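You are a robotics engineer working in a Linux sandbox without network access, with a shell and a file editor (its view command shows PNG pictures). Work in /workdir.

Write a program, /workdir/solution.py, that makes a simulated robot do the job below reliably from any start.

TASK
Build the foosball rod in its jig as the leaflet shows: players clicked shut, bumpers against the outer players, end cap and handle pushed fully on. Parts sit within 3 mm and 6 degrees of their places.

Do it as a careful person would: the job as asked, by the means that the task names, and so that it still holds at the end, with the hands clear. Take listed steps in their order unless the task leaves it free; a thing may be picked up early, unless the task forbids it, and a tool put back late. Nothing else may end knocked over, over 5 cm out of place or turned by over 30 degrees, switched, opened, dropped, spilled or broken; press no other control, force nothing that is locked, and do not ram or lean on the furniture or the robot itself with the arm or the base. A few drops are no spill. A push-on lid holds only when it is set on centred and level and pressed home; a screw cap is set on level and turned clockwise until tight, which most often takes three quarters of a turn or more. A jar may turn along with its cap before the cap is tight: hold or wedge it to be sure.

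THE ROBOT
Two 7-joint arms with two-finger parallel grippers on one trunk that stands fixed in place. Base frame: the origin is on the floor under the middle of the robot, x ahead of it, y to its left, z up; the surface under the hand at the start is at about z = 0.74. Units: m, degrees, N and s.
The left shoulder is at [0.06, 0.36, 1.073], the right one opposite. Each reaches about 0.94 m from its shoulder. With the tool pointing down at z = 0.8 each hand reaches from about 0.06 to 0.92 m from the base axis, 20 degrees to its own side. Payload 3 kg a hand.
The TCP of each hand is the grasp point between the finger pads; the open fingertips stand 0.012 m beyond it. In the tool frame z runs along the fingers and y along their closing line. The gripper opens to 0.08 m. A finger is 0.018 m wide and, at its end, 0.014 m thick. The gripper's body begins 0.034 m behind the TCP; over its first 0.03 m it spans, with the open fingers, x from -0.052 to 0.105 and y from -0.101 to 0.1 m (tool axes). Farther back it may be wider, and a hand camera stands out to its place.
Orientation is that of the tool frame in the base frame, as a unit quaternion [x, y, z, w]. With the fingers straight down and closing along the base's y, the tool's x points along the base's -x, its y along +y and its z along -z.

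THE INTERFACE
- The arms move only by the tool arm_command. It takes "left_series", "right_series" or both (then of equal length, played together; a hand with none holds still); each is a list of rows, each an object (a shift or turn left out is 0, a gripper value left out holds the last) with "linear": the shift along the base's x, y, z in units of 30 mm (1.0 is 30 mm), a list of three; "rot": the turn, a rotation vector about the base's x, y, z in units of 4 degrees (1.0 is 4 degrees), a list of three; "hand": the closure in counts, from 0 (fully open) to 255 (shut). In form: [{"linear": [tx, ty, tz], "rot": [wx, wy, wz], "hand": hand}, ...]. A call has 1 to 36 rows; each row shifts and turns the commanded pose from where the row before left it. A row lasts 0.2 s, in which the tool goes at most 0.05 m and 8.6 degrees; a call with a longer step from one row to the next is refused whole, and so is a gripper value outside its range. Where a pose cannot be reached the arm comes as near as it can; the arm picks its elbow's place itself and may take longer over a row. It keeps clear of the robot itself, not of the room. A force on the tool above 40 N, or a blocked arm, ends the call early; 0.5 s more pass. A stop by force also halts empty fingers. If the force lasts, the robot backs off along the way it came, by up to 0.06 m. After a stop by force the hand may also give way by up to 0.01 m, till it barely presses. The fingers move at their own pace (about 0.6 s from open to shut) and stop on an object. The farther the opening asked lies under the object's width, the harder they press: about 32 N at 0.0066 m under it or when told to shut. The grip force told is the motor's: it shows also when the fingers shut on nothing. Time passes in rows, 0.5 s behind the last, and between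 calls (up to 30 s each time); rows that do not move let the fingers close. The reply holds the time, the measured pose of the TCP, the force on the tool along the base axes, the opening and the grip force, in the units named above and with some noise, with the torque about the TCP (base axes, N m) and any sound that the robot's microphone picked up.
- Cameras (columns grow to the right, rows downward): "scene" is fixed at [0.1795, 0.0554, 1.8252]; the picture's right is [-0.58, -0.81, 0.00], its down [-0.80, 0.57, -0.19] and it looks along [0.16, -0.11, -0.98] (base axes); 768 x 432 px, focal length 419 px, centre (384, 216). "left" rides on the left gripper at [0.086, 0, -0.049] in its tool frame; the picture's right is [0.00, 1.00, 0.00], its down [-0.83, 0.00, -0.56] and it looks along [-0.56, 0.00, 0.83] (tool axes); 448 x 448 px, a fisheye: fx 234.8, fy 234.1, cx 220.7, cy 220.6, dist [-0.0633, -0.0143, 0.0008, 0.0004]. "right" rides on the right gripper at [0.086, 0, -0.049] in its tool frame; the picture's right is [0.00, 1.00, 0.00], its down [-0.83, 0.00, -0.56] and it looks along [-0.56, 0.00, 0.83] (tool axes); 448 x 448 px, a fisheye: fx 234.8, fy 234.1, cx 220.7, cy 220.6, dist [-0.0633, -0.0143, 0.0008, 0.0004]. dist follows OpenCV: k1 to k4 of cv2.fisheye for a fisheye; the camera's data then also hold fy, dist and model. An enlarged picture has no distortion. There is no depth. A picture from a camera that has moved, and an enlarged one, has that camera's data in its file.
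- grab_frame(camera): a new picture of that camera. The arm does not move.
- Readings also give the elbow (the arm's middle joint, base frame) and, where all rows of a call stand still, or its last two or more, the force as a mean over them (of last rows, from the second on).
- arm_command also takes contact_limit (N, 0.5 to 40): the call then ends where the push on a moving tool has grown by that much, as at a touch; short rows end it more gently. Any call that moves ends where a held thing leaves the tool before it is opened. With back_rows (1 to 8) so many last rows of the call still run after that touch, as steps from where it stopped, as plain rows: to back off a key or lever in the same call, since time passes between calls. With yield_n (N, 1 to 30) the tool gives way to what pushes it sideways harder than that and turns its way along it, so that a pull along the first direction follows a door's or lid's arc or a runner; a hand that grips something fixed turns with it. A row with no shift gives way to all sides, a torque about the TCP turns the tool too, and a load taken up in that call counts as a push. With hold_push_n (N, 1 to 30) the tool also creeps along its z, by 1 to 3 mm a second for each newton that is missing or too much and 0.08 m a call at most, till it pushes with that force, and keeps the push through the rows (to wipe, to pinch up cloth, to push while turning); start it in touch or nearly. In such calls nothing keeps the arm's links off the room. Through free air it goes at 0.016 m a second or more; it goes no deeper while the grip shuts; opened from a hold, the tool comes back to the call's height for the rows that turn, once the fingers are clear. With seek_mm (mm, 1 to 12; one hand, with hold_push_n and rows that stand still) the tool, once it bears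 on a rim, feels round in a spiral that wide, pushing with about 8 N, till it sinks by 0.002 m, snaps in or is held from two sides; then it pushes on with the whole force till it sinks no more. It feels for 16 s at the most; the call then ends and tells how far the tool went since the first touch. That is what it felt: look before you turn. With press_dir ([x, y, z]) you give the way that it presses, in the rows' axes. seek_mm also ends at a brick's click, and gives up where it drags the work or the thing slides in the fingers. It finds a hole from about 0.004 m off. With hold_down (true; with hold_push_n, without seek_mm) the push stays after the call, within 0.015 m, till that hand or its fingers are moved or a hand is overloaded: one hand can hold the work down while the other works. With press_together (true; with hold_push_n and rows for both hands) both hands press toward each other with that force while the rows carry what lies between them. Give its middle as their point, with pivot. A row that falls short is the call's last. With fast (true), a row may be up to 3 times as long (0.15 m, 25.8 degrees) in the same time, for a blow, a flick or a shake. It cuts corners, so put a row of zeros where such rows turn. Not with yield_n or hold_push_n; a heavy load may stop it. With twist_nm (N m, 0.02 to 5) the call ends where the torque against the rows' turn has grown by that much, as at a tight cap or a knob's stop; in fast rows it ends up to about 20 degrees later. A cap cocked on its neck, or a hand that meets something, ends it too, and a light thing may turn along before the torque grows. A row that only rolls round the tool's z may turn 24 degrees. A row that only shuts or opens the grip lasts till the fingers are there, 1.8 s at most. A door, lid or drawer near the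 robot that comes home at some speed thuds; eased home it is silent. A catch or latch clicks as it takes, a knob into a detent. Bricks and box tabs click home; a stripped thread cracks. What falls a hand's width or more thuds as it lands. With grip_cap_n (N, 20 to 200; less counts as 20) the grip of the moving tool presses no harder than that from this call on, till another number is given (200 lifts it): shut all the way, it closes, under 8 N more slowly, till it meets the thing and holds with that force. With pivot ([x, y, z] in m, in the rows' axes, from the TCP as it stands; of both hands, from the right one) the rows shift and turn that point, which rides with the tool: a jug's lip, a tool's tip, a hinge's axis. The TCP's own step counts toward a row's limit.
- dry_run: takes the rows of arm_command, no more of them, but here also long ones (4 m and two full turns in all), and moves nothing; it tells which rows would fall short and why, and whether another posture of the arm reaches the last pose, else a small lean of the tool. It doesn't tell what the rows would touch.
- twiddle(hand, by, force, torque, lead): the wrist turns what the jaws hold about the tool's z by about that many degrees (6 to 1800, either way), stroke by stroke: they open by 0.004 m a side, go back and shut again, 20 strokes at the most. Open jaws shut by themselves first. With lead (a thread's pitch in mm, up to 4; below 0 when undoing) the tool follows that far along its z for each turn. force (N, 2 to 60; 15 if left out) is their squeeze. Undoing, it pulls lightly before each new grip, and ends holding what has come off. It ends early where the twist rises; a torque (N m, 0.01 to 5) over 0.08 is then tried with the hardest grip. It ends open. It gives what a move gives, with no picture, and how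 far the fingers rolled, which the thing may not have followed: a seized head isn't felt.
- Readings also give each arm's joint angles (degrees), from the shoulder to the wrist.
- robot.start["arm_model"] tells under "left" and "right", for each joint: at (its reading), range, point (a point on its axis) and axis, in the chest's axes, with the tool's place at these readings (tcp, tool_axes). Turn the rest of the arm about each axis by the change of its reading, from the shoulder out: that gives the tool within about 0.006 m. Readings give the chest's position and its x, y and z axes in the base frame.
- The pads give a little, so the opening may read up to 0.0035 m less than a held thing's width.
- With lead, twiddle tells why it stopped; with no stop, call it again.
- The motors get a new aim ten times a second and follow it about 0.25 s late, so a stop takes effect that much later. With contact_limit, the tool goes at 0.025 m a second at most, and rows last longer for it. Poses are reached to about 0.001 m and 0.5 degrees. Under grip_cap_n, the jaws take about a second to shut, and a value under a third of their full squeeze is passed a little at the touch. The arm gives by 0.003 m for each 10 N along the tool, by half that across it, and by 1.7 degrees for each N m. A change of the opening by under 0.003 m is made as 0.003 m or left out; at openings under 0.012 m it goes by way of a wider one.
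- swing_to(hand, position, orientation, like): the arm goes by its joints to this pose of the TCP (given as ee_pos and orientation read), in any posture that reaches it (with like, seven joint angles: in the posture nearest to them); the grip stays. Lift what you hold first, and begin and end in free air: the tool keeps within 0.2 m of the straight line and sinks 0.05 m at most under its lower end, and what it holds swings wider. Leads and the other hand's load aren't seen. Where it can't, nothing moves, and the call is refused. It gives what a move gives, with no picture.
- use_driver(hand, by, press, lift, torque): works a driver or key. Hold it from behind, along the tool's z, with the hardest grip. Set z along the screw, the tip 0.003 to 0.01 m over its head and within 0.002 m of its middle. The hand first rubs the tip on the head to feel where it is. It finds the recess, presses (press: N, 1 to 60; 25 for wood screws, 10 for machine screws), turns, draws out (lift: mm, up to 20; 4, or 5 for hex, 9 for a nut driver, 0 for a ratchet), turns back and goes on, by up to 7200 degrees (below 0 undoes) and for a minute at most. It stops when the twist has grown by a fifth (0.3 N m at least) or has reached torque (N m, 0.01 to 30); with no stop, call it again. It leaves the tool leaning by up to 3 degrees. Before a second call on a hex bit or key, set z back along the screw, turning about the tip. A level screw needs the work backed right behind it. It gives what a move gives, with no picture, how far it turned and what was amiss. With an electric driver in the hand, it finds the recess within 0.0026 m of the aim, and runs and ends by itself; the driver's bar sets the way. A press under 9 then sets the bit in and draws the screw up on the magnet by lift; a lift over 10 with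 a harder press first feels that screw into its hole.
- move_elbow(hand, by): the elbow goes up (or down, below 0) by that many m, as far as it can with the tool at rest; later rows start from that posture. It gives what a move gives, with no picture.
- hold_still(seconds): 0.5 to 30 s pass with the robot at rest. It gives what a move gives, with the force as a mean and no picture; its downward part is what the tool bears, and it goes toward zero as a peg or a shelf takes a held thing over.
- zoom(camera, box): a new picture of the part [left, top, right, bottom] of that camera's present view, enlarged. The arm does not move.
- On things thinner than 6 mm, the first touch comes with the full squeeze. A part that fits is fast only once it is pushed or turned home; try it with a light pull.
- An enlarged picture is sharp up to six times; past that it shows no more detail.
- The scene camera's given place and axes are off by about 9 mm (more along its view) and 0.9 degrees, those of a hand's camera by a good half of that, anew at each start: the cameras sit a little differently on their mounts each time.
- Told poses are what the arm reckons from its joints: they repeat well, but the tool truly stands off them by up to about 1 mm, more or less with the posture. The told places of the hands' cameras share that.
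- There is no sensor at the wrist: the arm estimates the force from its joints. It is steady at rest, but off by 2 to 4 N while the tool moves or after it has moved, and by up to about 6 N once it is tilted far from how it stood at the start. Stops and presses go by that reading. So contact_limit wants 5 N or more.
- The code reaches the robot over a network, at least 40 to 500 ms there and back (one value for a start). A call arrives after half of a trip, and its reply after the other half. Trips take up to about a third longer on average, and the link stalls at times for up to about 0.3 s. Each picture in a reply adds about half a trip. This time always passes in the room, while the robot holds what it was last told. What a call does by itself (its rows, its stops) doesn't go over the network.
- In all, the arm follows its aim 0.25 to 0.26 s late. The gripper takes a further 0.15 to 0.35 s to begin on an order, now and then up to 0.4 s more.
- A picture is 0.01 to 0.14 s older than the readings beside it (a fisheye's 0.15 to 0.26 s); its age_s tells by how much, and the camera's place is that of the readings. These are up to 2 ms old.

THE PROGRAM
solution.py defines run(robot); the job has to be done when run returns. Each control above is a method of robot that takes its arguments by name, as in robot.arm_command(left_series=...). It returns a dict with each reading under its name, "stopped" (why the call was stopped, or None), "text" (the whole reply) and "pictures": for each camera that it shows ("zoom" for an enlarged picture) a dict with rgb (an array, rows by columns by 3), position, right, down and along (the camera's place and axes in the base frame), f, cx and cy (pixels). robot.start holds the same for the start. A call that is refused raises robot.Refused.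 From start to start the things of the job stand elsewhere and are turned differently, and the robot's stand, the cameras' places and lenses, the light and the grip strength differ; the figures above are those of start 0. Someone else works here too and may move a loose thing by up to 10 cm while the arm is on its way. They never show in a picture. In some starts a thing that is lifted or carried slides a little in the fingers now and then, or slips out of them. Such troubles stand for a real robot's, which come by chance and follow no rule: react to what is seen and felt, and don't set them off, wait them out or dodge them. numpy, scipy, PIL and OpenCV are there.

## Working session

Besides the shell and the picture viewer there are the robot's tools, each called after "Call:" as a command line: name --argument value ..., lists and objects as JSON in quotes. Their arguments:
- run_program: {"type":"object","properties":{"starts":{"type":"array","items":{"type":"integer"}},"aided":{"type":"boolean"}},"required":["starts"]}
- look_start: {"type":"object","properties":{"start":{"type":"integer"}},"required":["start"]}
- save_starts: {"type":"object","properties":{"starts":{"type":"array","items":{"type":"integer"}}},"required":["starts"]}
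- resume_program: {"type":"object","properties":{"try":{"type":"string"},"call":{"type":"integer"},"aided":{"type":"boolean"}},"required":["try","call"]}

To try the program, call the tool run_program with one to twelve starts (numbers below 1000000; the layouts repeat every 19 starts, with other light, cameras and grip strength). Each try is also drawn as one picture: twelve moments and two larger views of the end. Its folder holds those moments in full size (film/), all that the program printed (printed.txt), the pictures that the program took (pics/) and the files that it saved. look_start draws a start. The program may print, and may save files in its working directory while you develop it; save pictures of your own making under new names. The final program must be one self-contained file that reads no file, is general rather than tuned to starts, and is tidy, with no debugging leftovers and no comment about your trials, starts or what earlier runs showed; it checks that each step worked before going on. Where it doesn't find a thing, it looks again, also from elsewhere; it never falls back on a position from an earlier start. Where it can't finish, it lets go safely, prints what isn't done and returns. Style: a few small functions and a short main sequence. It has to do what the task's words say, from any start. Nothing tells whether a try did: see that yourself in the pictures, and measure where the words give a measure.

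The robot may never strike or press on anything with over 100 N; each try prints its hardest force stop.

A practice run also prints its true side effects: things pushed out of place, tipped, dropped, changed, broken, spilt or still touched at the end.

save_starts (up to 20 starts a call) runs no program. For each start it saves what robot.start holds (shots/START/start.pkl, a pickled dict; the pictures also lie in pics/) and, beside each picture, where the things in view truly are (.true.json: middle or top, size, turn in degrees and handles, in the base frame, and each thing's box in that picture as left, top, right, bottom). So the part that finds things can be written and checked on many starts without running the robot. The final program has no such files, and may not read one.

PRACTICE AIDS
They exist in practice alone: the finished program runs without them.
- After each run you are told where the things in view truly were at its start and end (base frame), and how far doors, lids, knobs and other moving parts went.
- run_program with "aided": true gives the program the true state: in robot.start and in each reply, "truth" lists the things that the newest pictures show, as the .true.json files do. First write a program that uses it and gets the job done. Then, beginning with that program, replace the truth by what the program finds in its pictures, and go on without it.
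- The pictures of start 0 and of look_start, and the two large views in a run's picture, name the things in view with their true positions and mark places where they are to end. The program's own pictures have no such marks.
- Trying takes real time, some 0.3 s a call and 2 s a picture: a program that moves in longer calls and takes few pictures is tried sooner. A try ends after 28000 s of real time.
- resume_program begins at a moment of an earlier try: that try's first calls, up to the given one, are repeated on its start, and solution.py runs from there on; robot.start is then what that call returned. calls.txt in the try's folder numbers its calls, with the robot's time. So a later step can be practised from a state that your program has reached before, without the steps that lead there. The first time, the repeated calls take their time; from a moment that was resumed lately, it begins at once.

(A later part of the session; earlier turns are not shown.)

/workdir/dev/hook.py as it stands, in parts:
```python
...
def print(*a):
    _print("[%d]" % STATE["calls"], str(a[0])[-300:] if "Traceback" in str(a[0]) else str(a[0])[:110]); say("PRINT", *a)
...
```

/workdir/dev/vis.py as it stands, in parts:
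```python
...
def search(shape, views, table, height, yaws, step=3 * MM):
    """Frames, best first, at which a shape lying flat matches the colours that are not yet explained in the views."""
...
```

```bash
cd /workdir && sed -n 395,415p runs/072_start96/calls.txt | cut -c1-300; ls runs/072_start96 runs/072_start96/film; tail -30 runs/072_start96/printed.txt | cut -c1-200
```

```text
395 689.7 s arm_command
396 693.7 s arm_command
397 696.1 s arm_command
398 697.5 s arm_command
399 697.9 s grab_frame
400 700.1 s arm_command
401 700.4 s grab_frame
402 701.6 s arm_command
403 702.6 s arm_command
404 703.7 s arm_command
405 704.7 s arm_command
406 706.5 s arm_command
407 707.9 s arm_command
408 709.1 s arm_command
409 710.3 s arm_command
410 712.5 s arm_command
411 713.7 s arm_command
412 715.0 s arm_command
413 716.0 s arm_command
414 717.7 s arm_command
415 718.9 s arm_command
runs/072_start96:
calls.txt
film
film.png
log.txt
looks.pkl
pics
printed.txt
solution.py

runs/072_start96/film:
00_0s.png
01_43s.png
02_93s.png
03_139s.png
04_197s.png
05_304s.png
06_420s.png
07_641s.png
08_758s.png
09_888s.png
10_1102s.png
11_1174s.png
[82] player back: the part has left the fingers
[410] bumpers: the part has left the fingers
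[614] bumpers: no bumper is to be seen
[621] Not done: bumpers, end cap, handle
```

```bash
cd /workdir && sed -n 283,400p dev/job.py; cat dev/hook.py | head -150
```

```text
        if pick.arm.posture is ELBOW_UP:
            if abs(up) < 0.6 and (abs(along) > 0.8 or thing.shape.kind in (BACK, FRONT)):
                if self.tip_out(pick.arm, pose(pitch=60) if abs(along) > 0.8 else pose(roll=32)):
                    return True
            elif up < 0 and thing.shape.kind in (BACK, FRONT):
                pick = self.hand_over(pick.arm)
        spots = (self.free_spot(thing, pick, self.arms, margin) for margin in (22, 12, 5))
        self.lay_down(pick.arm, next((spot for spot in spots if spot is not None), thing.frame))
        return True

    def finished_build(self):
        """What will stand on the jig while the round parts are fetched."""
        return [Thing(ROD, self.jig @ AXIS), *(Thing(FRONT, self.jig @ nest @ pose(z=HALF)) for nest in NESTS),
                *(Thing(BUMPER, self.jig @ seat(BUMPER, sign)) for sign in (1, -1))]

    def in_lane(self, thing):
        """Whether a part stands up into the way of the rod, or of what is slid onto it."""
        x, _, z = apply(inv(self.jig), thing.points).T
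        return ((abs(x) < 45 * MM) & (z > 29.5 * MM)).any()

    def places(self, thing):
        """Places all over the table, the nearest to a part first."""
        places = apply(self.jig, np.insert(grid((-0.16, -0.56), (0.2, 0.57), 0.02), 2, 0, axis=1))
        return sorted(places, key=lambda place: np.linalg.norm(place - thing.frame[:3, 3]))

    def is_free(self, room, spot, apron):
        """Whether an area round a spot lies on the table with nothing on it."""
        return room.all.clears(spot, apron) and apply(inv(self.jig) @ spot, apron)[:, 0].min() > FRONT_EDGE

    def free_spot(self, thing, pick, builders, margin):
        """A frame near a part where the picking arm can lay it down and one of the builders can take it."""
        kind = thing.shape.kind
        room = Room(self.bench.others(thing) + ([] if kind is BACK else self.finished_build()), 6)
        apron, yaws = footprint(thing.shape, margin, 1), (-90, -45, 0, 90) if kind in (BACK, FRONT) else (-90,)
        for place, builder, yaw in product(self.places(thing), builders, yaws):
            spot, flat = (lifted(pose(*place, yaw * builder.sign), -shape.low[2]) for shape in (thing.shape, kind))
            if (self.is_free(room, spot, apron) and room.admits(pick.arm, spot, pick.grip)
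                    and room.admits(builder, flat, usual_grip(kind)) and not self.in_lane(Thing(thing.shape, spot))
                    and min(builder.stretch(spot), pick.arm.stretch(spot)) > CRAMPED + 0.03):
                return spot
        return None

    def direct_plans(self, things, goal, builders):
        """Ways to take one of the parts so that it can be built in at the goal."""
        for thing in things:
            arms = sorted(builders, key=lambda arm: arm.stretch(thing.frame) + arm.stretch(goal))
            picks = Room(self.bench.others(thing), 4).picks(thing, arms, True)
            picks = (pick for pick in picks if pick.arm.reaches(goal @ pick.grip.frame))
            yield from (Plan(thing, pick, None) for pick in islice(picks, 2))

    def relay_plans(self, things, builders):
        """Ways to move one of the parts to where a builder can get at it."""
        for (leeway, margin), thing in product(((6, 22), (4, 12), (2, 5)), things):
            arms = sorted(self.arms, key=lambda arm: arm.stretch(thing.frame))
            for pick in islice(Room(self.bench.others(thing), leeway).picks(thing, arms, False), 6):
                if (spot := self.free_spot(thing, pick, builders, margin)) is not None:
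                    yield Plan(thing, pick, spot)

    def follow(self, plans, skip):
        """Carry out one of the plans, the first after some skipped ones. Returns it, or None if there is none."""
        plan = next(islice(cycle(plans), skip, None), None)
        if plan:
            self.take(plan.thing, plan.pick)
            if plan.spot is not None:
                self.lay_down(plan.pick.arm, plan.spot)
                plan.thing.sure = True
        return plan

    def fetch(self, shape, goal, builders):
        """Pick up a part of a kind so that it can be built in at the goal. Returns the arm that holds it."""
        builders = [arm for arm in builders if arm.reaches(goal @ usual_grip(shape).frame)] or builders
        for skip in (self.setbacks // 2, 0, 0):
            things = sorted(self.parts(shape), key=lambda thing: gap(thing.frame, goal)[0])
            plans = chain(self.direct_plans(things, goal, builders), self.relay_plans(things, builders))
            plan = self.follow(plans, skip)
            if plan is None and not any(map(self.drag, things)):
                for thing in things:
                    self.bench.lose(thing)
                break
            if plan and plan.spot is None:
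                return plan.pick.arm
        raise Mishap(f"there is no way to take the {shape.name}")

    def look_at_load(self, arm):
        """Take a picture, and measure in it how the part sits in the fingers."""
        view, shape = arm.look(), arm.load.shape
        fits = [refine(shape, arm.frame @ arm.held @ pose(x * MM), [view], (3, 1, 2, 1, 3, 1)) for x in (0, -6, 6)]
        frame, share, _ = max(fits, key=lambda fit: fit[1] + 0.05 * (fit is fits[0]))
        if share < 0.2:
            raise Mishap(f"the {shape.name} is not seen in the fingers")
        arm.held = inv(arm.frame) @ frame
        view.hide(shape, frame)
        return view

    def jig_in(self, arm, view):
        """The jig's frame as one picture shows it."""
        for thing in (*self.bench.built, self.bench.rod):
            view.hide(thing.shape, thing.frame)
        return refine(JIG, arm.jig, [view], (2, 2, 1, 0, 0, 0.3), reaches=NARROW)[0]

    def recover(self):
        """Get ready to begin a step again. The rod stays in the hands if both still hold it."""
        for arm in self.arms:
            if arm.load and not arm.holds():
                self.give_up(arm)
            if not arm.load:
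                self.let_go(arm)
        if not all(arm.load for arm in self.arms):
            self.empty_hands()

    def empty_hands(self):
        """Lower the rod onto what is under it, put a part back where it came from, and park both arms."""
        if bearers := [arm for arm in self.arms if arm.load and arm.load.shape is ROD]:
            self.link.play({arm: [lifted(arm.aim, -z * MM) for z in range(2, 60, 2)] for arm in bearers}, 8)
            for arm in bearers:
                self.let_go(arm)
        for arm in self.arms:
            if arm.load:


# ---------------- development hooks ----------------
import pickle, time, traceback
np.set_printoptions(suppress=True, linewidth=200)
TRUE = {BACK: "player back", FRONT: "striped player front", BUMPER: "rubber bumper", CAP: "end cap", HANDLE: "rod handle", ROD: "steel rod"}
STATE = {}
def six(T): return np.round(numbers(T) * [1000, 1000, 1000, 1, 1, 1], 1)
def say(*a):
    link = STATE["crew"].link
    with open("log.txt", "a") as f: _print("[%d %.0fs]" % (STATE["calls"], link.reading["time"]), *a, file=f)
import builtins
_print = builtins.print
def print(*a):
    _print("[%d]" % STATE["calls"], str(a[0])[-300:] if "Traceback" in str(a[0]) else str(a[0])[:110]); say("PRINT", *a)
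def vs_truth(shape, frame):
    c = apply(frame, [-0.012 if shape in (BACK, FRONT) else 0, 0, {BACK: 0.008, FRONT: 0.0055}.get(shape, 0)])
    T = [t for t in STATE["crew"].link.reading.get("truth") or [] if t["name"] == TRUE.get(shape)]
    if not T: return ""
    t = min(T, key=lambda t: np.linalg.norm(c - t["centre"]))
    return "err %s yaw %.1f tilt %s" % (np.round((c - t["centre"]) * 1000, 1), (numbers(frame)[3] - t["yaw"] + 45) % 90 - 45, t.get("tilt"))
_call = Link.call
def call(self, control, **a):
    try: r = _call(self, control, **a)
    except Mishap as m: say("  REFUSED", m); raise
    STATE["calls"] += 1
    extra = [l for l in r["text"].split("\n") if l.strip() and not l.startswith(("left", "right", "chest", "time", "truth", "stopped in", "stops so far"))]
    for l in r["text"].split("\n"):
        if "out of reach" in l: side = l.split()[0]; say("  REACH", l[:6], l[l.find("("):][:110], np.round(r[side + "_ee_pos"], 2), np.round(r[side + "_joint angles"]))
    if control == "swing_to": say("swing", a["hand"], np.round(r[a["hand"] + "_joint angles"]))
    if control == "arm_command" and (extra or (r["stopped"] and "as much as was asked" not in r["stopped"])): say("  note", extra, r["stopped"])
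    return r
Link.call = call
_refine = refine
def refine(shape, frame, views, slack, *a, **k):
    out = _refine(shape, frame, views, slack, *a, **k)
    who = sys._getframe(1).f_code.co_name
    if who == "<listcomp>": who = sys._getframe(2).f_code.co_name
    if who not in ("fit", "attitude", "<dictcomp>", "find_fixtures", "find_rod"): say("  fit", who, shape.name, "d", six(inv(frame) @ out[0]), "share %.2f" % out[1], vs_truth(shape, out[0]))
    return out
import sys
_play = Link.play
def play(self, paths, touch=None):
    out = _play(self, paths, touch)
    if touch: say("  feel", touch, out, *["%s left %s F %s" % (arm.side[0], six(inv(p[-1]) @ arm.frame)[:3], arm.read("contact_force")) for arm, p in paths.items()])
    return out
Link.play = play
def traced(owner, name, describe):
    f = getattr(owner, name)
    def g(*a, **k):
        say(name, describe(*a, **k)); return f(*a, **k)
    setattr(owner, name, g)
traced(Crew, "take", lambda c, t, p: f"{t.shape.name} {six(inv(c.jig) @ t.frame)} {p.arm.side} grip {six(p.grip.frame)[[0, 3]]} open {p.grip.opening} slide {np.round(p.slide * 1000)}")
traced(Crew, "lay_down", lambda c, a, s: f"{a.load.shape.name} {six(inv(c.jig) @ s) if s is not None else None}")
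traced(Crew, "drag", lambda c, t: t.shape.name)
traced(Crew, "hand_over", lambda c, a: a.side)
traced(Crew, "tip_out", lambda c, a, l: a.side)
_examine = Bench.examine
def examine(self, t, views):
    say("examine", t.shape.name, six(inv(self.jig) @ t.frame), len(views), "views"); LOOKS[-1]["examine"] = (len(views), self.loose.index(t)); _examine(self, t, views)
    say("  ->", t.shape.name, "stray" * t.stray, "LOST" * (t not in self.loose), six(inv(self.jig) @ t.frame @ t.shape.tilt), vs_truth(t.shape.kind, t.frame @ t.shape.tilt))
Bench.examine = examine
traced(Crew, "recover", lambda c: "")
_observe = Bench.observe
def observe(self, views, **a):
    before = list(self.loose); _observe(self, views, **a)
    for t in before:
        if t not in self.loose: say("  gone", t.shape.name, six(inv(self.jig) @ t.frame))
    for t in self.loose:
        if t not in before: say("  new", t.shape.name, six(inv(self.jig) @ t.frame), vs_truth(t.shape, t.frame))
Bench.observe = observe
_attempt = Crew.attempt
def attempt(self, what, step, *a):
    say("STEP", what)
    return _attempt(self, what, step, *a)
Crew.attempt = attempt
_init = Crew.__init__
def init(self, robot):
    _init(self, robot); STATE.update(crew=self, calls=0)
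Crew.__init__ = init
LOOKS = []
_look = Arm.look
def look(self):
    v = _look(self); c = STATE["crew"]; b = c.bench
    pack = lambda L: [(t.shape.name, t.frame) for t in L if t]
    LOOKS.append(dict(call=STATE["calls"], side=self.side, mount=self.mount, hand=self.frame, width=float(self.read("gripper_width")), jig=self.jig,
                      who=sys._getframe(1).f_code.co_name, load=self.load and (self.load.shape.name, self.held), truth=self.link.reading.get("truth"),
                      bench=b and dict(jig=b.jig, fixed=pack(b.fixed), loose=pack(b.loose), built=pack(b.built), rod=pack([b.rod]))))
    return v
Arm.look = look
_run = run
def tally():
    c = STATE["crew"]
    if "truth" not in c.link.robot.start: return
    T = c.link.call("grab_frame", camera="scene")["truth"]
    J = np.round(c.jig[:3, 3], 2)
    rows = sorted((round((t["centre"][1] - J[1]) * 1000), t["name"].split()[-1], round((t["centre"][0] - J[0]) * 1000), round((t["centre"][2] - 0.74) * 1000))
                  for t in T if t["name"] in TRUE.values())
    want = {"back": ((-130, 0, 130), -12, 38), "front": ((-130, 0, 130), -12, 47), "rod": ((0,), 0, 41), "bumper": ((-156, 156), 0, 40.5), "cap": ((336,), 0, 40.5), "handle": ((-337,), 0, 41)}
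    errs = [np.linalg.norm([min(abs(y - w) for w in want[n][0]), x - want[n][1], z - want[n][2]]) for y, n, x, z in rows]
    say("RESULT", len(rows), "worst %.1f" % max(errs), "clicks", c.link.clicks, rows)
_still = still_on
def still_on(crew, arm, thing):
    out = _still(crew, arm, thing); say("still_on", thing.shape.name, out, six(inv(arm.jig) @ thing.frame)[:3]); return out
_press = press_home
def press_home(crew, shapes, *a):
    say("press_home", shapes[0].name); _press(crew, shapes, *a)
def run(robot):
    try: _run(robot); tally()
    except Exception: print(traceback.format_exc())
    say("END"); pickle.dump(LOOKS, open("looks.pkl", "wb"))
```

```bash
cd /workdir && grep -n -i "bumper" runs/072_start96/log.txt | cut -c1-220 | head -40
```

```text
18:[43 85s]   new bumper [ 29.7 308.4  17.  -67.5   0.    0. ] err [ 0.8  0.5 -0. ] yaw -0.4 tilt 90
19:[43 85s]   new bumper [  28.3 -302.9   17.    79.2    0.     0. ] err [-0.7  0.1 -0. ] yaw -7.7 tilt 90
73:[164 306s] take bumper [ 29.7 308.4  17.  -67.5   0.    0. ] left grip [-2.  0.] open 40 slide [0. 0. 0.]
74:[170 319s]   fit take bumper d [-0.3 -0.2  0.   0.4  0.   0. ] share 0.90 err [ 0.6  0.9 -0. ] yaw 0.1 tilt 90
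76:[177 329s] lay_down bumper [ 80.  380.   12.  -90.1   0.    0. ]
78:[184 339s] take bumper [  28.3 -302.9   17.    79.2    0.     0. ] right grip [-2.  0.] open 40 slide [0. 0. 0.]
79:[190 352s]   fit take bumper d [ 0.6  0.1  0.  -2.   0.   0. ] share 0.86 err [-0.3  0.6 -0. ] yaw 0.6 tilt 90
81:[196 360s] lay_down bumper [ -60.  -380.    12.    89.9    0.     0. ]
149:[360 628s] STEP bumpers
150:[360 628s] take bumper [ 80.4 380.5  12.  -89.5   0.    0. ] left grip [-2.  0.] open 40 slide [0. 0. 0.]
151:[366 640s]   fit take bumper d [ 0.3 -0.3  0.  -0.1  0.   0. ] share 0.62 err [0.  0.4 0. ] yaw 0.1 tilt 90
155:[383 664s]   fit look_at_load bumper d [-0.5  0.3  0.7  0.1 -0.4 -0. ] share 0.84 err [0.  1.9 0.7] yaw 0.1 tilt 90
156:[383 664s]   fit look_at_load bumper d [ 4.7  0.3  1.3  0.   0.8 -0. ] share 0.83 err [0.  2.7 1.3] yaw 0.0 tilt 90
157:[383 664s]   fit look_at_load bumper d [-5.7  0.3  0.2  0.1 -1.4 -0. ] share 0.84 err [0.  1.1 0.2] yaw 0.1 tilt 90
161:[395 690s] take bumper [ -57.6 -381.2   12.    90.6    0.     0. ] right grip [-2.  0.] open 40 slide [0. 0. 0.]
162:[401 700s]   fit take bumper d [0.8 0.4 0.  0.4 0.  0. ] share 0.80 err [-1.1  1.2  0. ] yaw 0.6 tilt 90
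165:[410 712s] PRINT bumpers: the part has left the fingers
168:[420 729s] still_on bumper True [  0. 158.  41.]
169:[424 738s] still_on bumper False [   0. -156.   41.]
170:[432 752s] examine bumper [   0.3 -256.9   12.    89.8    0.     0. ] 4 views
171:[432 752s]   -> bumper  LOST [   0.3 -256.9   12.    89.8    0.     0. ] err [   1.2 -411.8  -28. ] yaw -0.2 tilt 90
172:[434 758s]   new bumper [ -18.6 -187.6   12.    89.8    0.     0. ] err [ -17.8 -342.5  -28. ] yaw -0.2 tilt 90
173:[442 773s] examine bumper [ -18.6 -187.6   12.    89.8    0.     0. ] 4 views
174:[442 773s]   -> bumper  LOST [ -18.6 -187.6   12.    89.8    0.     0. ] err [ -17.8 -342.5  -28. ] yaw -0.2 tilt 90
175:[444 778s]   new bumper [ -22.8 -189.6   12.    23.3    0.     0. ] err [ -21.9 -344.6  -28. ] yaw 23.3 tilt 90
176:[452 794s] examine bumper [ -22.8 -189.6   12.    23.3    0.     0. ] 4 views
177:[452 794s]   -> bumper  LOST [ -22.8 -189.6   12.    23.3    0.     0. ] err [ -21.9 -344.6  -28. ] yaw 23.3 tilt 90
178:[456 802s]   new bumper [ -28.5 -185.6   12.    86.8    0.     0. ] err [ -27.7 -340.6  -28. ] yaw -3.1 tilt 90
179:[464 816s] examine bumper [ -28.5 -185.6   12.    86.8    0.     0. ] 4 views
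180:[464 816s]   -> bumper  LOST [ -28.5 -185.6   12.    86.8    0.     0. ] err [ -27.7 -340.6  -28. ] yaw -3.1 tilt 90
181:[470 830s]   new bumper [50.1 -8.7 18.8 91.5  0.   0. ] err [  50.7 -163.6  -21.2] yaw 1.6 tilt 90
182:[478 847s] examine bumper [50.1 -8.7 18.8 91.5  0.   0. ] 4 views
183:[478 847s]   -> bumper  LOST [50.1 -8.7 18.8 91.5  0.   0. ] err [  50.7 -163.6  -21.2] yaw 1.6 tilt 90
184:[480 852s]   new bumper [  96.9 -142.7   12.    87.3    0.     0. ] err [  97.7 -297.5  -28. ] yaw -2.6 tilt 90
185:[488 868s] examine bumper [  96.9 -142.7   12.    87.3    0.     0. ] 4 views
186:[488 868s]   -> bumper  LOST [  96.9 -142.7   12.    87.3    0.     0. ] err [  97.7 -297.5  -28. ] yaw -2.6 tilt 90
187:[490 873s]   new bumper [-189.1 -322.9   12.   145.7    0.     0. ] err [-188.1 -478.1  -28. ] yaw -34.2 tilt 90
189:[500 899s] examine bumper [-189.1 -322.9   12.   145.7    0.     0. ] 4 views
190:[500 899s]   -> bumper  LOST [-189.1 -322.9   12.   145.7    0.     0. ] err [-188.1 -478.1  -28. ] yaw -34.2 tilt 90
192:[506 918s]   new bumper [  63.7 -120.1   12.    89.7    0.     0. ] err [  64.5 -275.   -28. ] yaw -0.2 tilt 90
```

View /workdir/runs/072_start96/film.png

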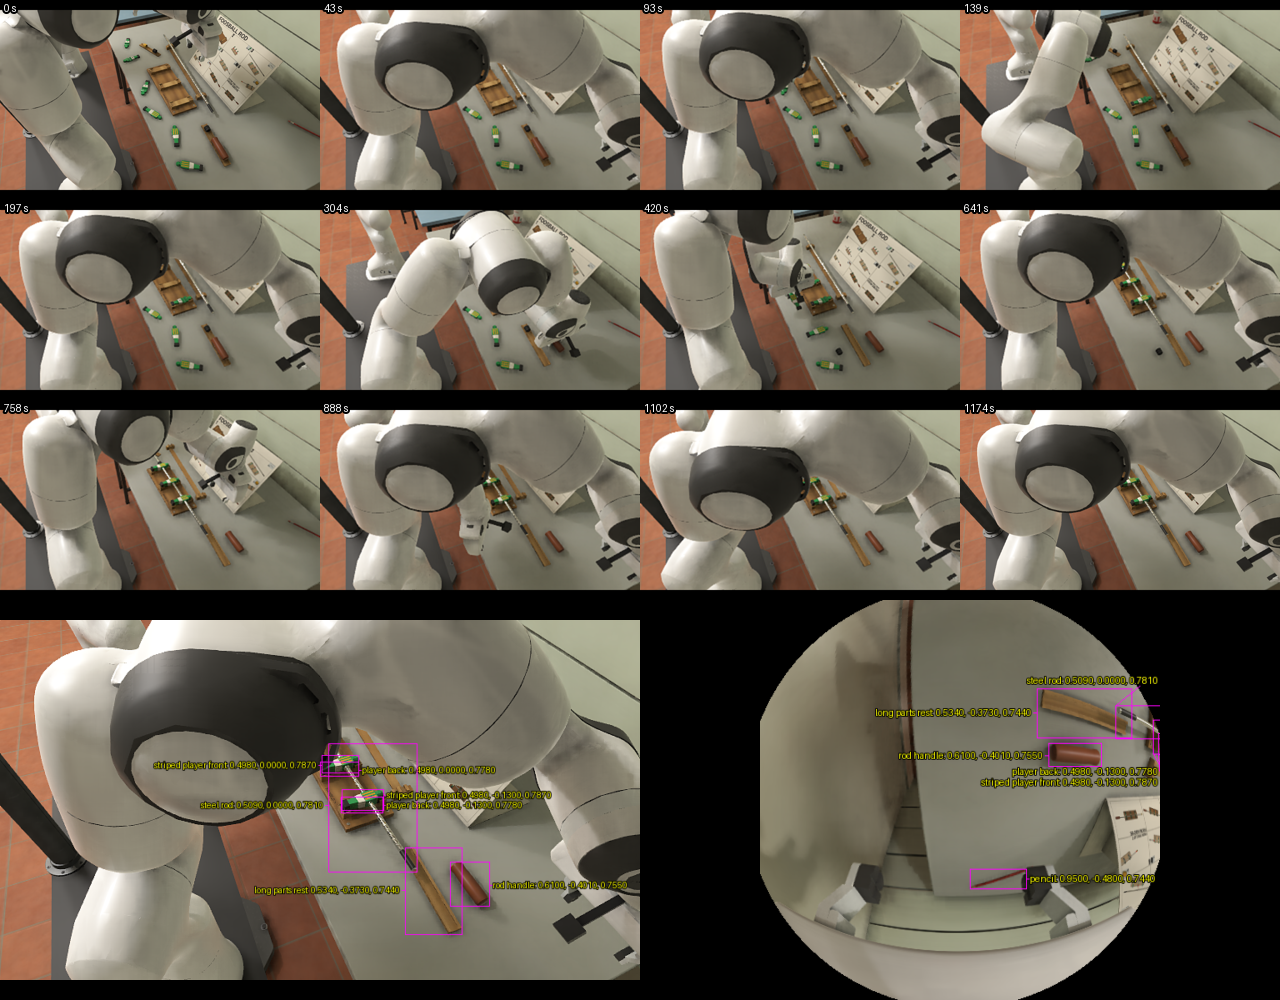

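```bash
cd /workdir && cat dev/slips.py; python dev/slips.py 2>&1 | cut -c1-240 | tail -70
```

```text
import glob,re,sys
for f in sorted(sum((glob.glob(f'/workdir/runs/{a}*/log.txt') for a in sys.argv[1:]),[])):
    out=[];last=None
    for l in open(f):
        if not l.startswith('['): continue
        c=l[1:].split()[0]
        if '] take ' in l: out.append(' '+{'back':'b','front':'f','bumper':'u','cap':'c','handle':'h'}[re.search(r'take (?:player |end )?(\w+)',l).group(1)]+('L' if ' left ' in l else 'R'))
        if 'fit look_at_load' in l and c!=last:
            last=c; d=[float(x) for x in re.search(r'd \[([^\]]*)\]',l).group(1).split()]
            if max(abs(d[0])/1.5,abs(d[2]),abs(d[4])/1.5)>2: out.append('(%.0f,%.0f,p%.0f)'%(d[0],d[2],d[4]))
        if 'left the tool' in l: out.append('!!r'+re.search(r'row (\d+)',l).group(1))
    print(f.split('/')[3],''.join(out))
```

```bash
cd /workdir && cat > dev/drops.py <<'EOF'
import glob,re
for f in sorted(glob.glob('/workdir/runs/0[3-9]*/log.txt')):
    L=[l for l in open(f) if l.startswith('[')]
    last=None
    for i,l in enumerate(L):
        if '] take ' in l: last=l
        if 'left the tool' in l and last and re.search('bumper|cap|handle',last):
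            nxt=[x.strip()[:130] for x in L[i:i+40] if re.search(r'(examine|->|new) +(end )?(bumper|cap|handle)',x)][:3]
            print(f.split('/')[3], last.strip()[:80], '| LEFT', l.split(']')[0], re.search(r'row (\d+)',l).group(1))
            for x in nxt: print('      ',x)
EOF
python dev/drops.py | head -90; python dev/slips.py 05 06 07 | cut -c1-150 | grep '!!' | head -60
```

```text
036_start4 [436 734s] take bumper [ 186.8 -301.    12.    89.5    0.     0. ] right grip [  | LEFT [450 757s 2
       [464 782s]   new bumper [ 184.8 -387.1   12.   160.2    0.     0. ] err [-0.3 -0.2  1. ] yaw 38.2 tilt 0
036_start4 [1299 2058s] take bumper [ 179.7 -380.1   12.    96.9    0.     0. ] right grip  | LEFT [1362 2144s 1
       [1381 2180s]   new bumper [  13.4 -358.    12.    95.3    0.     0. ] err [ 0.3 -0.3  1. ] yaw 22.4 tilt 0
       [1393 2201s]   new bumper [  14.6 -358.8   12.    93.8    0.     0. ] err [ 1.6 -1.1  1. ] yaw 20.9 tilt 0
036_start6 [1014 1381s] take bumper [ -0.6 521.3  12.    7.1   0.    0. ] left grip [-2.  0 | LEFT [1027 1397s 12
       [1042 1419s]   new bumper [ -14.4  418.6   12.  -138.1    0.     0. ] err [1.  0.4 0. ] yaw -6.9 tilt 90
       [1102 1509s]   new bumper [ 89.7 189.9  12.  -27.3   0.    0. ] err [1.  0.2 1. ] yaw 19.9 tilt 180
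       [1112 1519s]   new bumper [ 89.  190.   12.  -25.8   0.    0. ] err [0.3 0.3 1. ] yaw 21.5 tilt 180
039_start6 [166 271s] take handle [  35.1 -392.1   20.   101.3    0.     0. ] right grip [0 | LEFT [179 290s 2
       [189 304s]   new handle [  35.9 -391.4   20.   101.8    0.     0. ] err [-1.2  0.1 -0. ] yaw -0.1 tilt 90
049_start43 [138 206s] take handle [ -29.9 -332.7   20.    73.2    0.     0. ] right grip [0 | LEFT [148 221s 2
       [158 235s]   new handle [ 150.  -357.    15.    -3.2    0.     0. ] err [-29.2  36.9   0. ] yaw 13.9 tilt 90
       [166 250s] examine handle [ 150.  -357.    15.    -3.2    0.     0. ] 4 views
       [166 250s]   -> handle   [ 179.  -394.2   15.    73.2    0.     0. ] err [-0.1 -0.2  0. ] yaw 0.3 tilt 90
049_start51 [392 545s] take handle [ -97.7 -459.    15.    89.6    0.     0. ] right grip [0 | LEFT [406 563s 2
       [420 585s]   new handle [ -74.8 -453.5   15.    88.9    0.     0. ] err [0.7 0.4 0. ] yaw 0.0 tilt 90
       [426 596s] examine handle [ -74.8 -453.5   15.    88.9    0.     0. ] 3 views
       [426 596s]   -> handle   [ -74.8 -453.9   15.    88.6    0.     0. ] err [0.7 0.1 0. ] yaw -0.3 tilt 90
049_start53 [134 230s] take handle [  28.3 -337.3   20.    93.7    0.     0. ] right grip [0 | LEFT [145 250s 2
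       [155 267s]   new handle [  28.6 -335.9   20.    92.9    0.     0. ] err [-0.8  1.1 -0. ] yaw -0.0 tilt 90
       [161 279s] examine handle [  28.6 -335.9   20.    92.9    0.     0. ] 3 views
       [161 279s]   -> handle   [  29.3 -336.5   20.    93.1    0.     0. ] err [-0.1  0.4 -0. ] yaw 0.1 tilt 90
055_start60 [169 236s] take bumper [  39.8 -270.    17.    91.6    0.     0. ] right grip [- | LEFT [184 256s 6
       [200 279s] examine bumper [  -8.2 -375.2   12.    90.9    0.     0. ] 4 views
       [200 279s]   -> bumper  LOST [  -8.2 -375.2   12.    90.9    0.     0. ] err [ -47.1 -173.3    1. ] yaw 14.6 tilt 0
       [202 285s]   new bumper [  38.9 -200.2   12.    82.     0.     0. ] err [0.7 1.6 1. ] yaw 5.7 tilt 0
055_start60 [210 298s] take bumper [  38.6 -201.5   11.6   59.     0.     0. ] right grip [  | LEFT [223 317s 1
       [238 339s] examine bumper [ -59.2 -380.9   12.  -128.7    0.     0. ] 4 views
       [238 339s]   -> bumper stray  [ -59.7 -353.1   11.7  -91.9  -88.6  -84.3] err [0.5 0.  0.7] yaw 13.8 tilt 0
       [265 380s] examine bumper [ -60.1 -370.3   12.   -90.     0.     0. ] 4 views
055_start62 [538 787s] take handle [  61.6 -400.6   15.    90.1    0.     0. ] right grip [0 | LEFT [549 803s 2
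       [569 835s] examine handle [  61.2 -399.4   15.    89.8    0.     0. ] 4 views
       [569 835s]   -> handle   [  60.  -394.3   15.    90.9    0.     0. ] err [0.7 0.1 0. ] yaw 0.2 tilt 90
065_start66 [490 752s] take handle [  78.7 -393.    20.    62.1    0.     0. ] right grip [0 | LEFT [504 770s 2
       [522 800s] examine handle [  78.3 -393.7   20.    62.8    0.     0. ] 3 views
       [522 800s]   -> handle  LOST [  78.3 -393.7   20.    62.8    0.     0. ] err [803.   -3.2 745. ] yaw -43.4 tilt 90
065_start79 [449 738s] take handle [ 121.8 -398.1   15.    90.5    0.     0. ] right grip [0 | LEFT [462 757s 2
       [482 794s] examine handle [ 119.7 -399.8   15.    90.     0.     0. ] 4 views
       [482 794s]   -> handle   [ 110.4 -396.6   15.   101.9    0.     0. ] err [0.9 0.6 0. ] yaw 0.2 tilt 90
065_start80 [114 185s] take handle [  49.3 -351.6   20.    92.9    0.     0. ] right grip [0 | LEFT [125 205s 2
       [141 230s] examine handle [  50.  -349.8   20.    92.5    0.     0. ] 4 views
       [141 230s]   -> handle   [  49.7 -348.1   20.    92.4    0.     0. ] err [ 0.  -0.4 -0. ] yaw -0.5 tilt 90
065_start80 [429 717s] take bumper [ -68.6  282.5   12.  -179.4    0.     0. ] left grip [ - | LEFT [440 734s 8
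       [456 760s] examine bumper [ -74.1  324.3   12.  -141.6    0.     0. ] 4 views
       [456 760s]   -> bumper stray  [-16.2 344.5  11.6 159.4  89.5  67.3] err [0.1 0.2 0.6] yaw -39.5 tilt 0
       [483 805s] examine bumper [-100.2  409.6   12.    89.9    0.     0. ] 4 views
072_start96 [395 690s] take bumper [ -57.6 -381.2   12.    90.6    0.     0. ] right grip [- | LEFT [410 712s 7
       [432 752s] examine bumper [   0.3 -256.9   12.    89.8    0.     0. ] 4 views
       [432 752s]   -> bumper  LOST [   0.3 -256.9   12.    89.8    0.     0. ] err [   1.2 -411.8  -28. ] yaw -0.2 tilt 90
       [434 758s]   new bumper [ -18.6 -187.6   12.    89.8    0.     0. ] err [ -17.8 -342.5  -28. ] yaw -0.2 tilt 90
054_start46  fR fR fR!!r2
055_start60  bR bR(-0,-1,p-4) bL hR cL uL uR!!r6 uR!!r1 uR fL fL fR fL fR uL uR cL hR
055_start62  bR bL bR bR hR cL uL uR fR fR fR!!r5 fR!!r2 fR fR fR uL uR(-3,1,p-1) cL hR!!r2 hR
056_start61  bR!!r2 bR bL(2,-2,p-7) bL hR cL uR uL fR fR fL fR fR uL uR(-4,1,p-1) cL cL cL hR
058_start66  bL bR bL bL uL fR fR fR!!r14 fR fR fR fR uL uR cL cL cL cL cL cL cL cL
058_start67  bR bL bL bL hR uR uL fR!!r6 fR fR fR fL fL fR fR uL uR cL hR
058_start68  bR bR bL bL!!r3 bL hR uR uL fR fR fR fR uL uR cL hR
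058_start69  bL bR!!r10 bR bR bL hR cL uL uR fR fL fR fR!!r2 fR uL uR cL hR
065_start66  bL bR bL bL bL(-1,-0,p-4) cL uL fR fR fR(2,-1,p-4) fR fR uL uR uR cL hR!!r2
065_start74  bR(0,-2,p-4) bR bL bL hR uR fR!!r7 fR fR!!r2 fR fL fR fR uL(-5,2,p-1) uR(-3,0,p-1) cL hR
065_start79  bR bR bL hR cL uL uR fR fR fR fR(1,-1,p-5) fR uL uR cL hR!!r2 hR
065_start80  bR(0,-1,p-4) bL bL hR!!r2 hR cL uR uL fR fR fL!!r2 fR fR(-0,-2,p-3) fR fR uL uL!!r8 uL uL uR cL hR
067_start74  bR bR bL bL hR uR fR fR!!r9!!r9
069_start85  bL bR(1,-2,p-4) bL!!r16 bL cL uL fR fR fR fR fR uL uR cL hR cL cL
069_start89  bR!!r8 bL(1,-1,p-4) bL bR bR hR uL fL fL fR fR uL uR(-5,1,p-1) cL hR
072_start96  bL bR!!r1 bR(1,-2,p-4) bL hR uL uR fR fR fR fR fR fR uL uR!!r7
```

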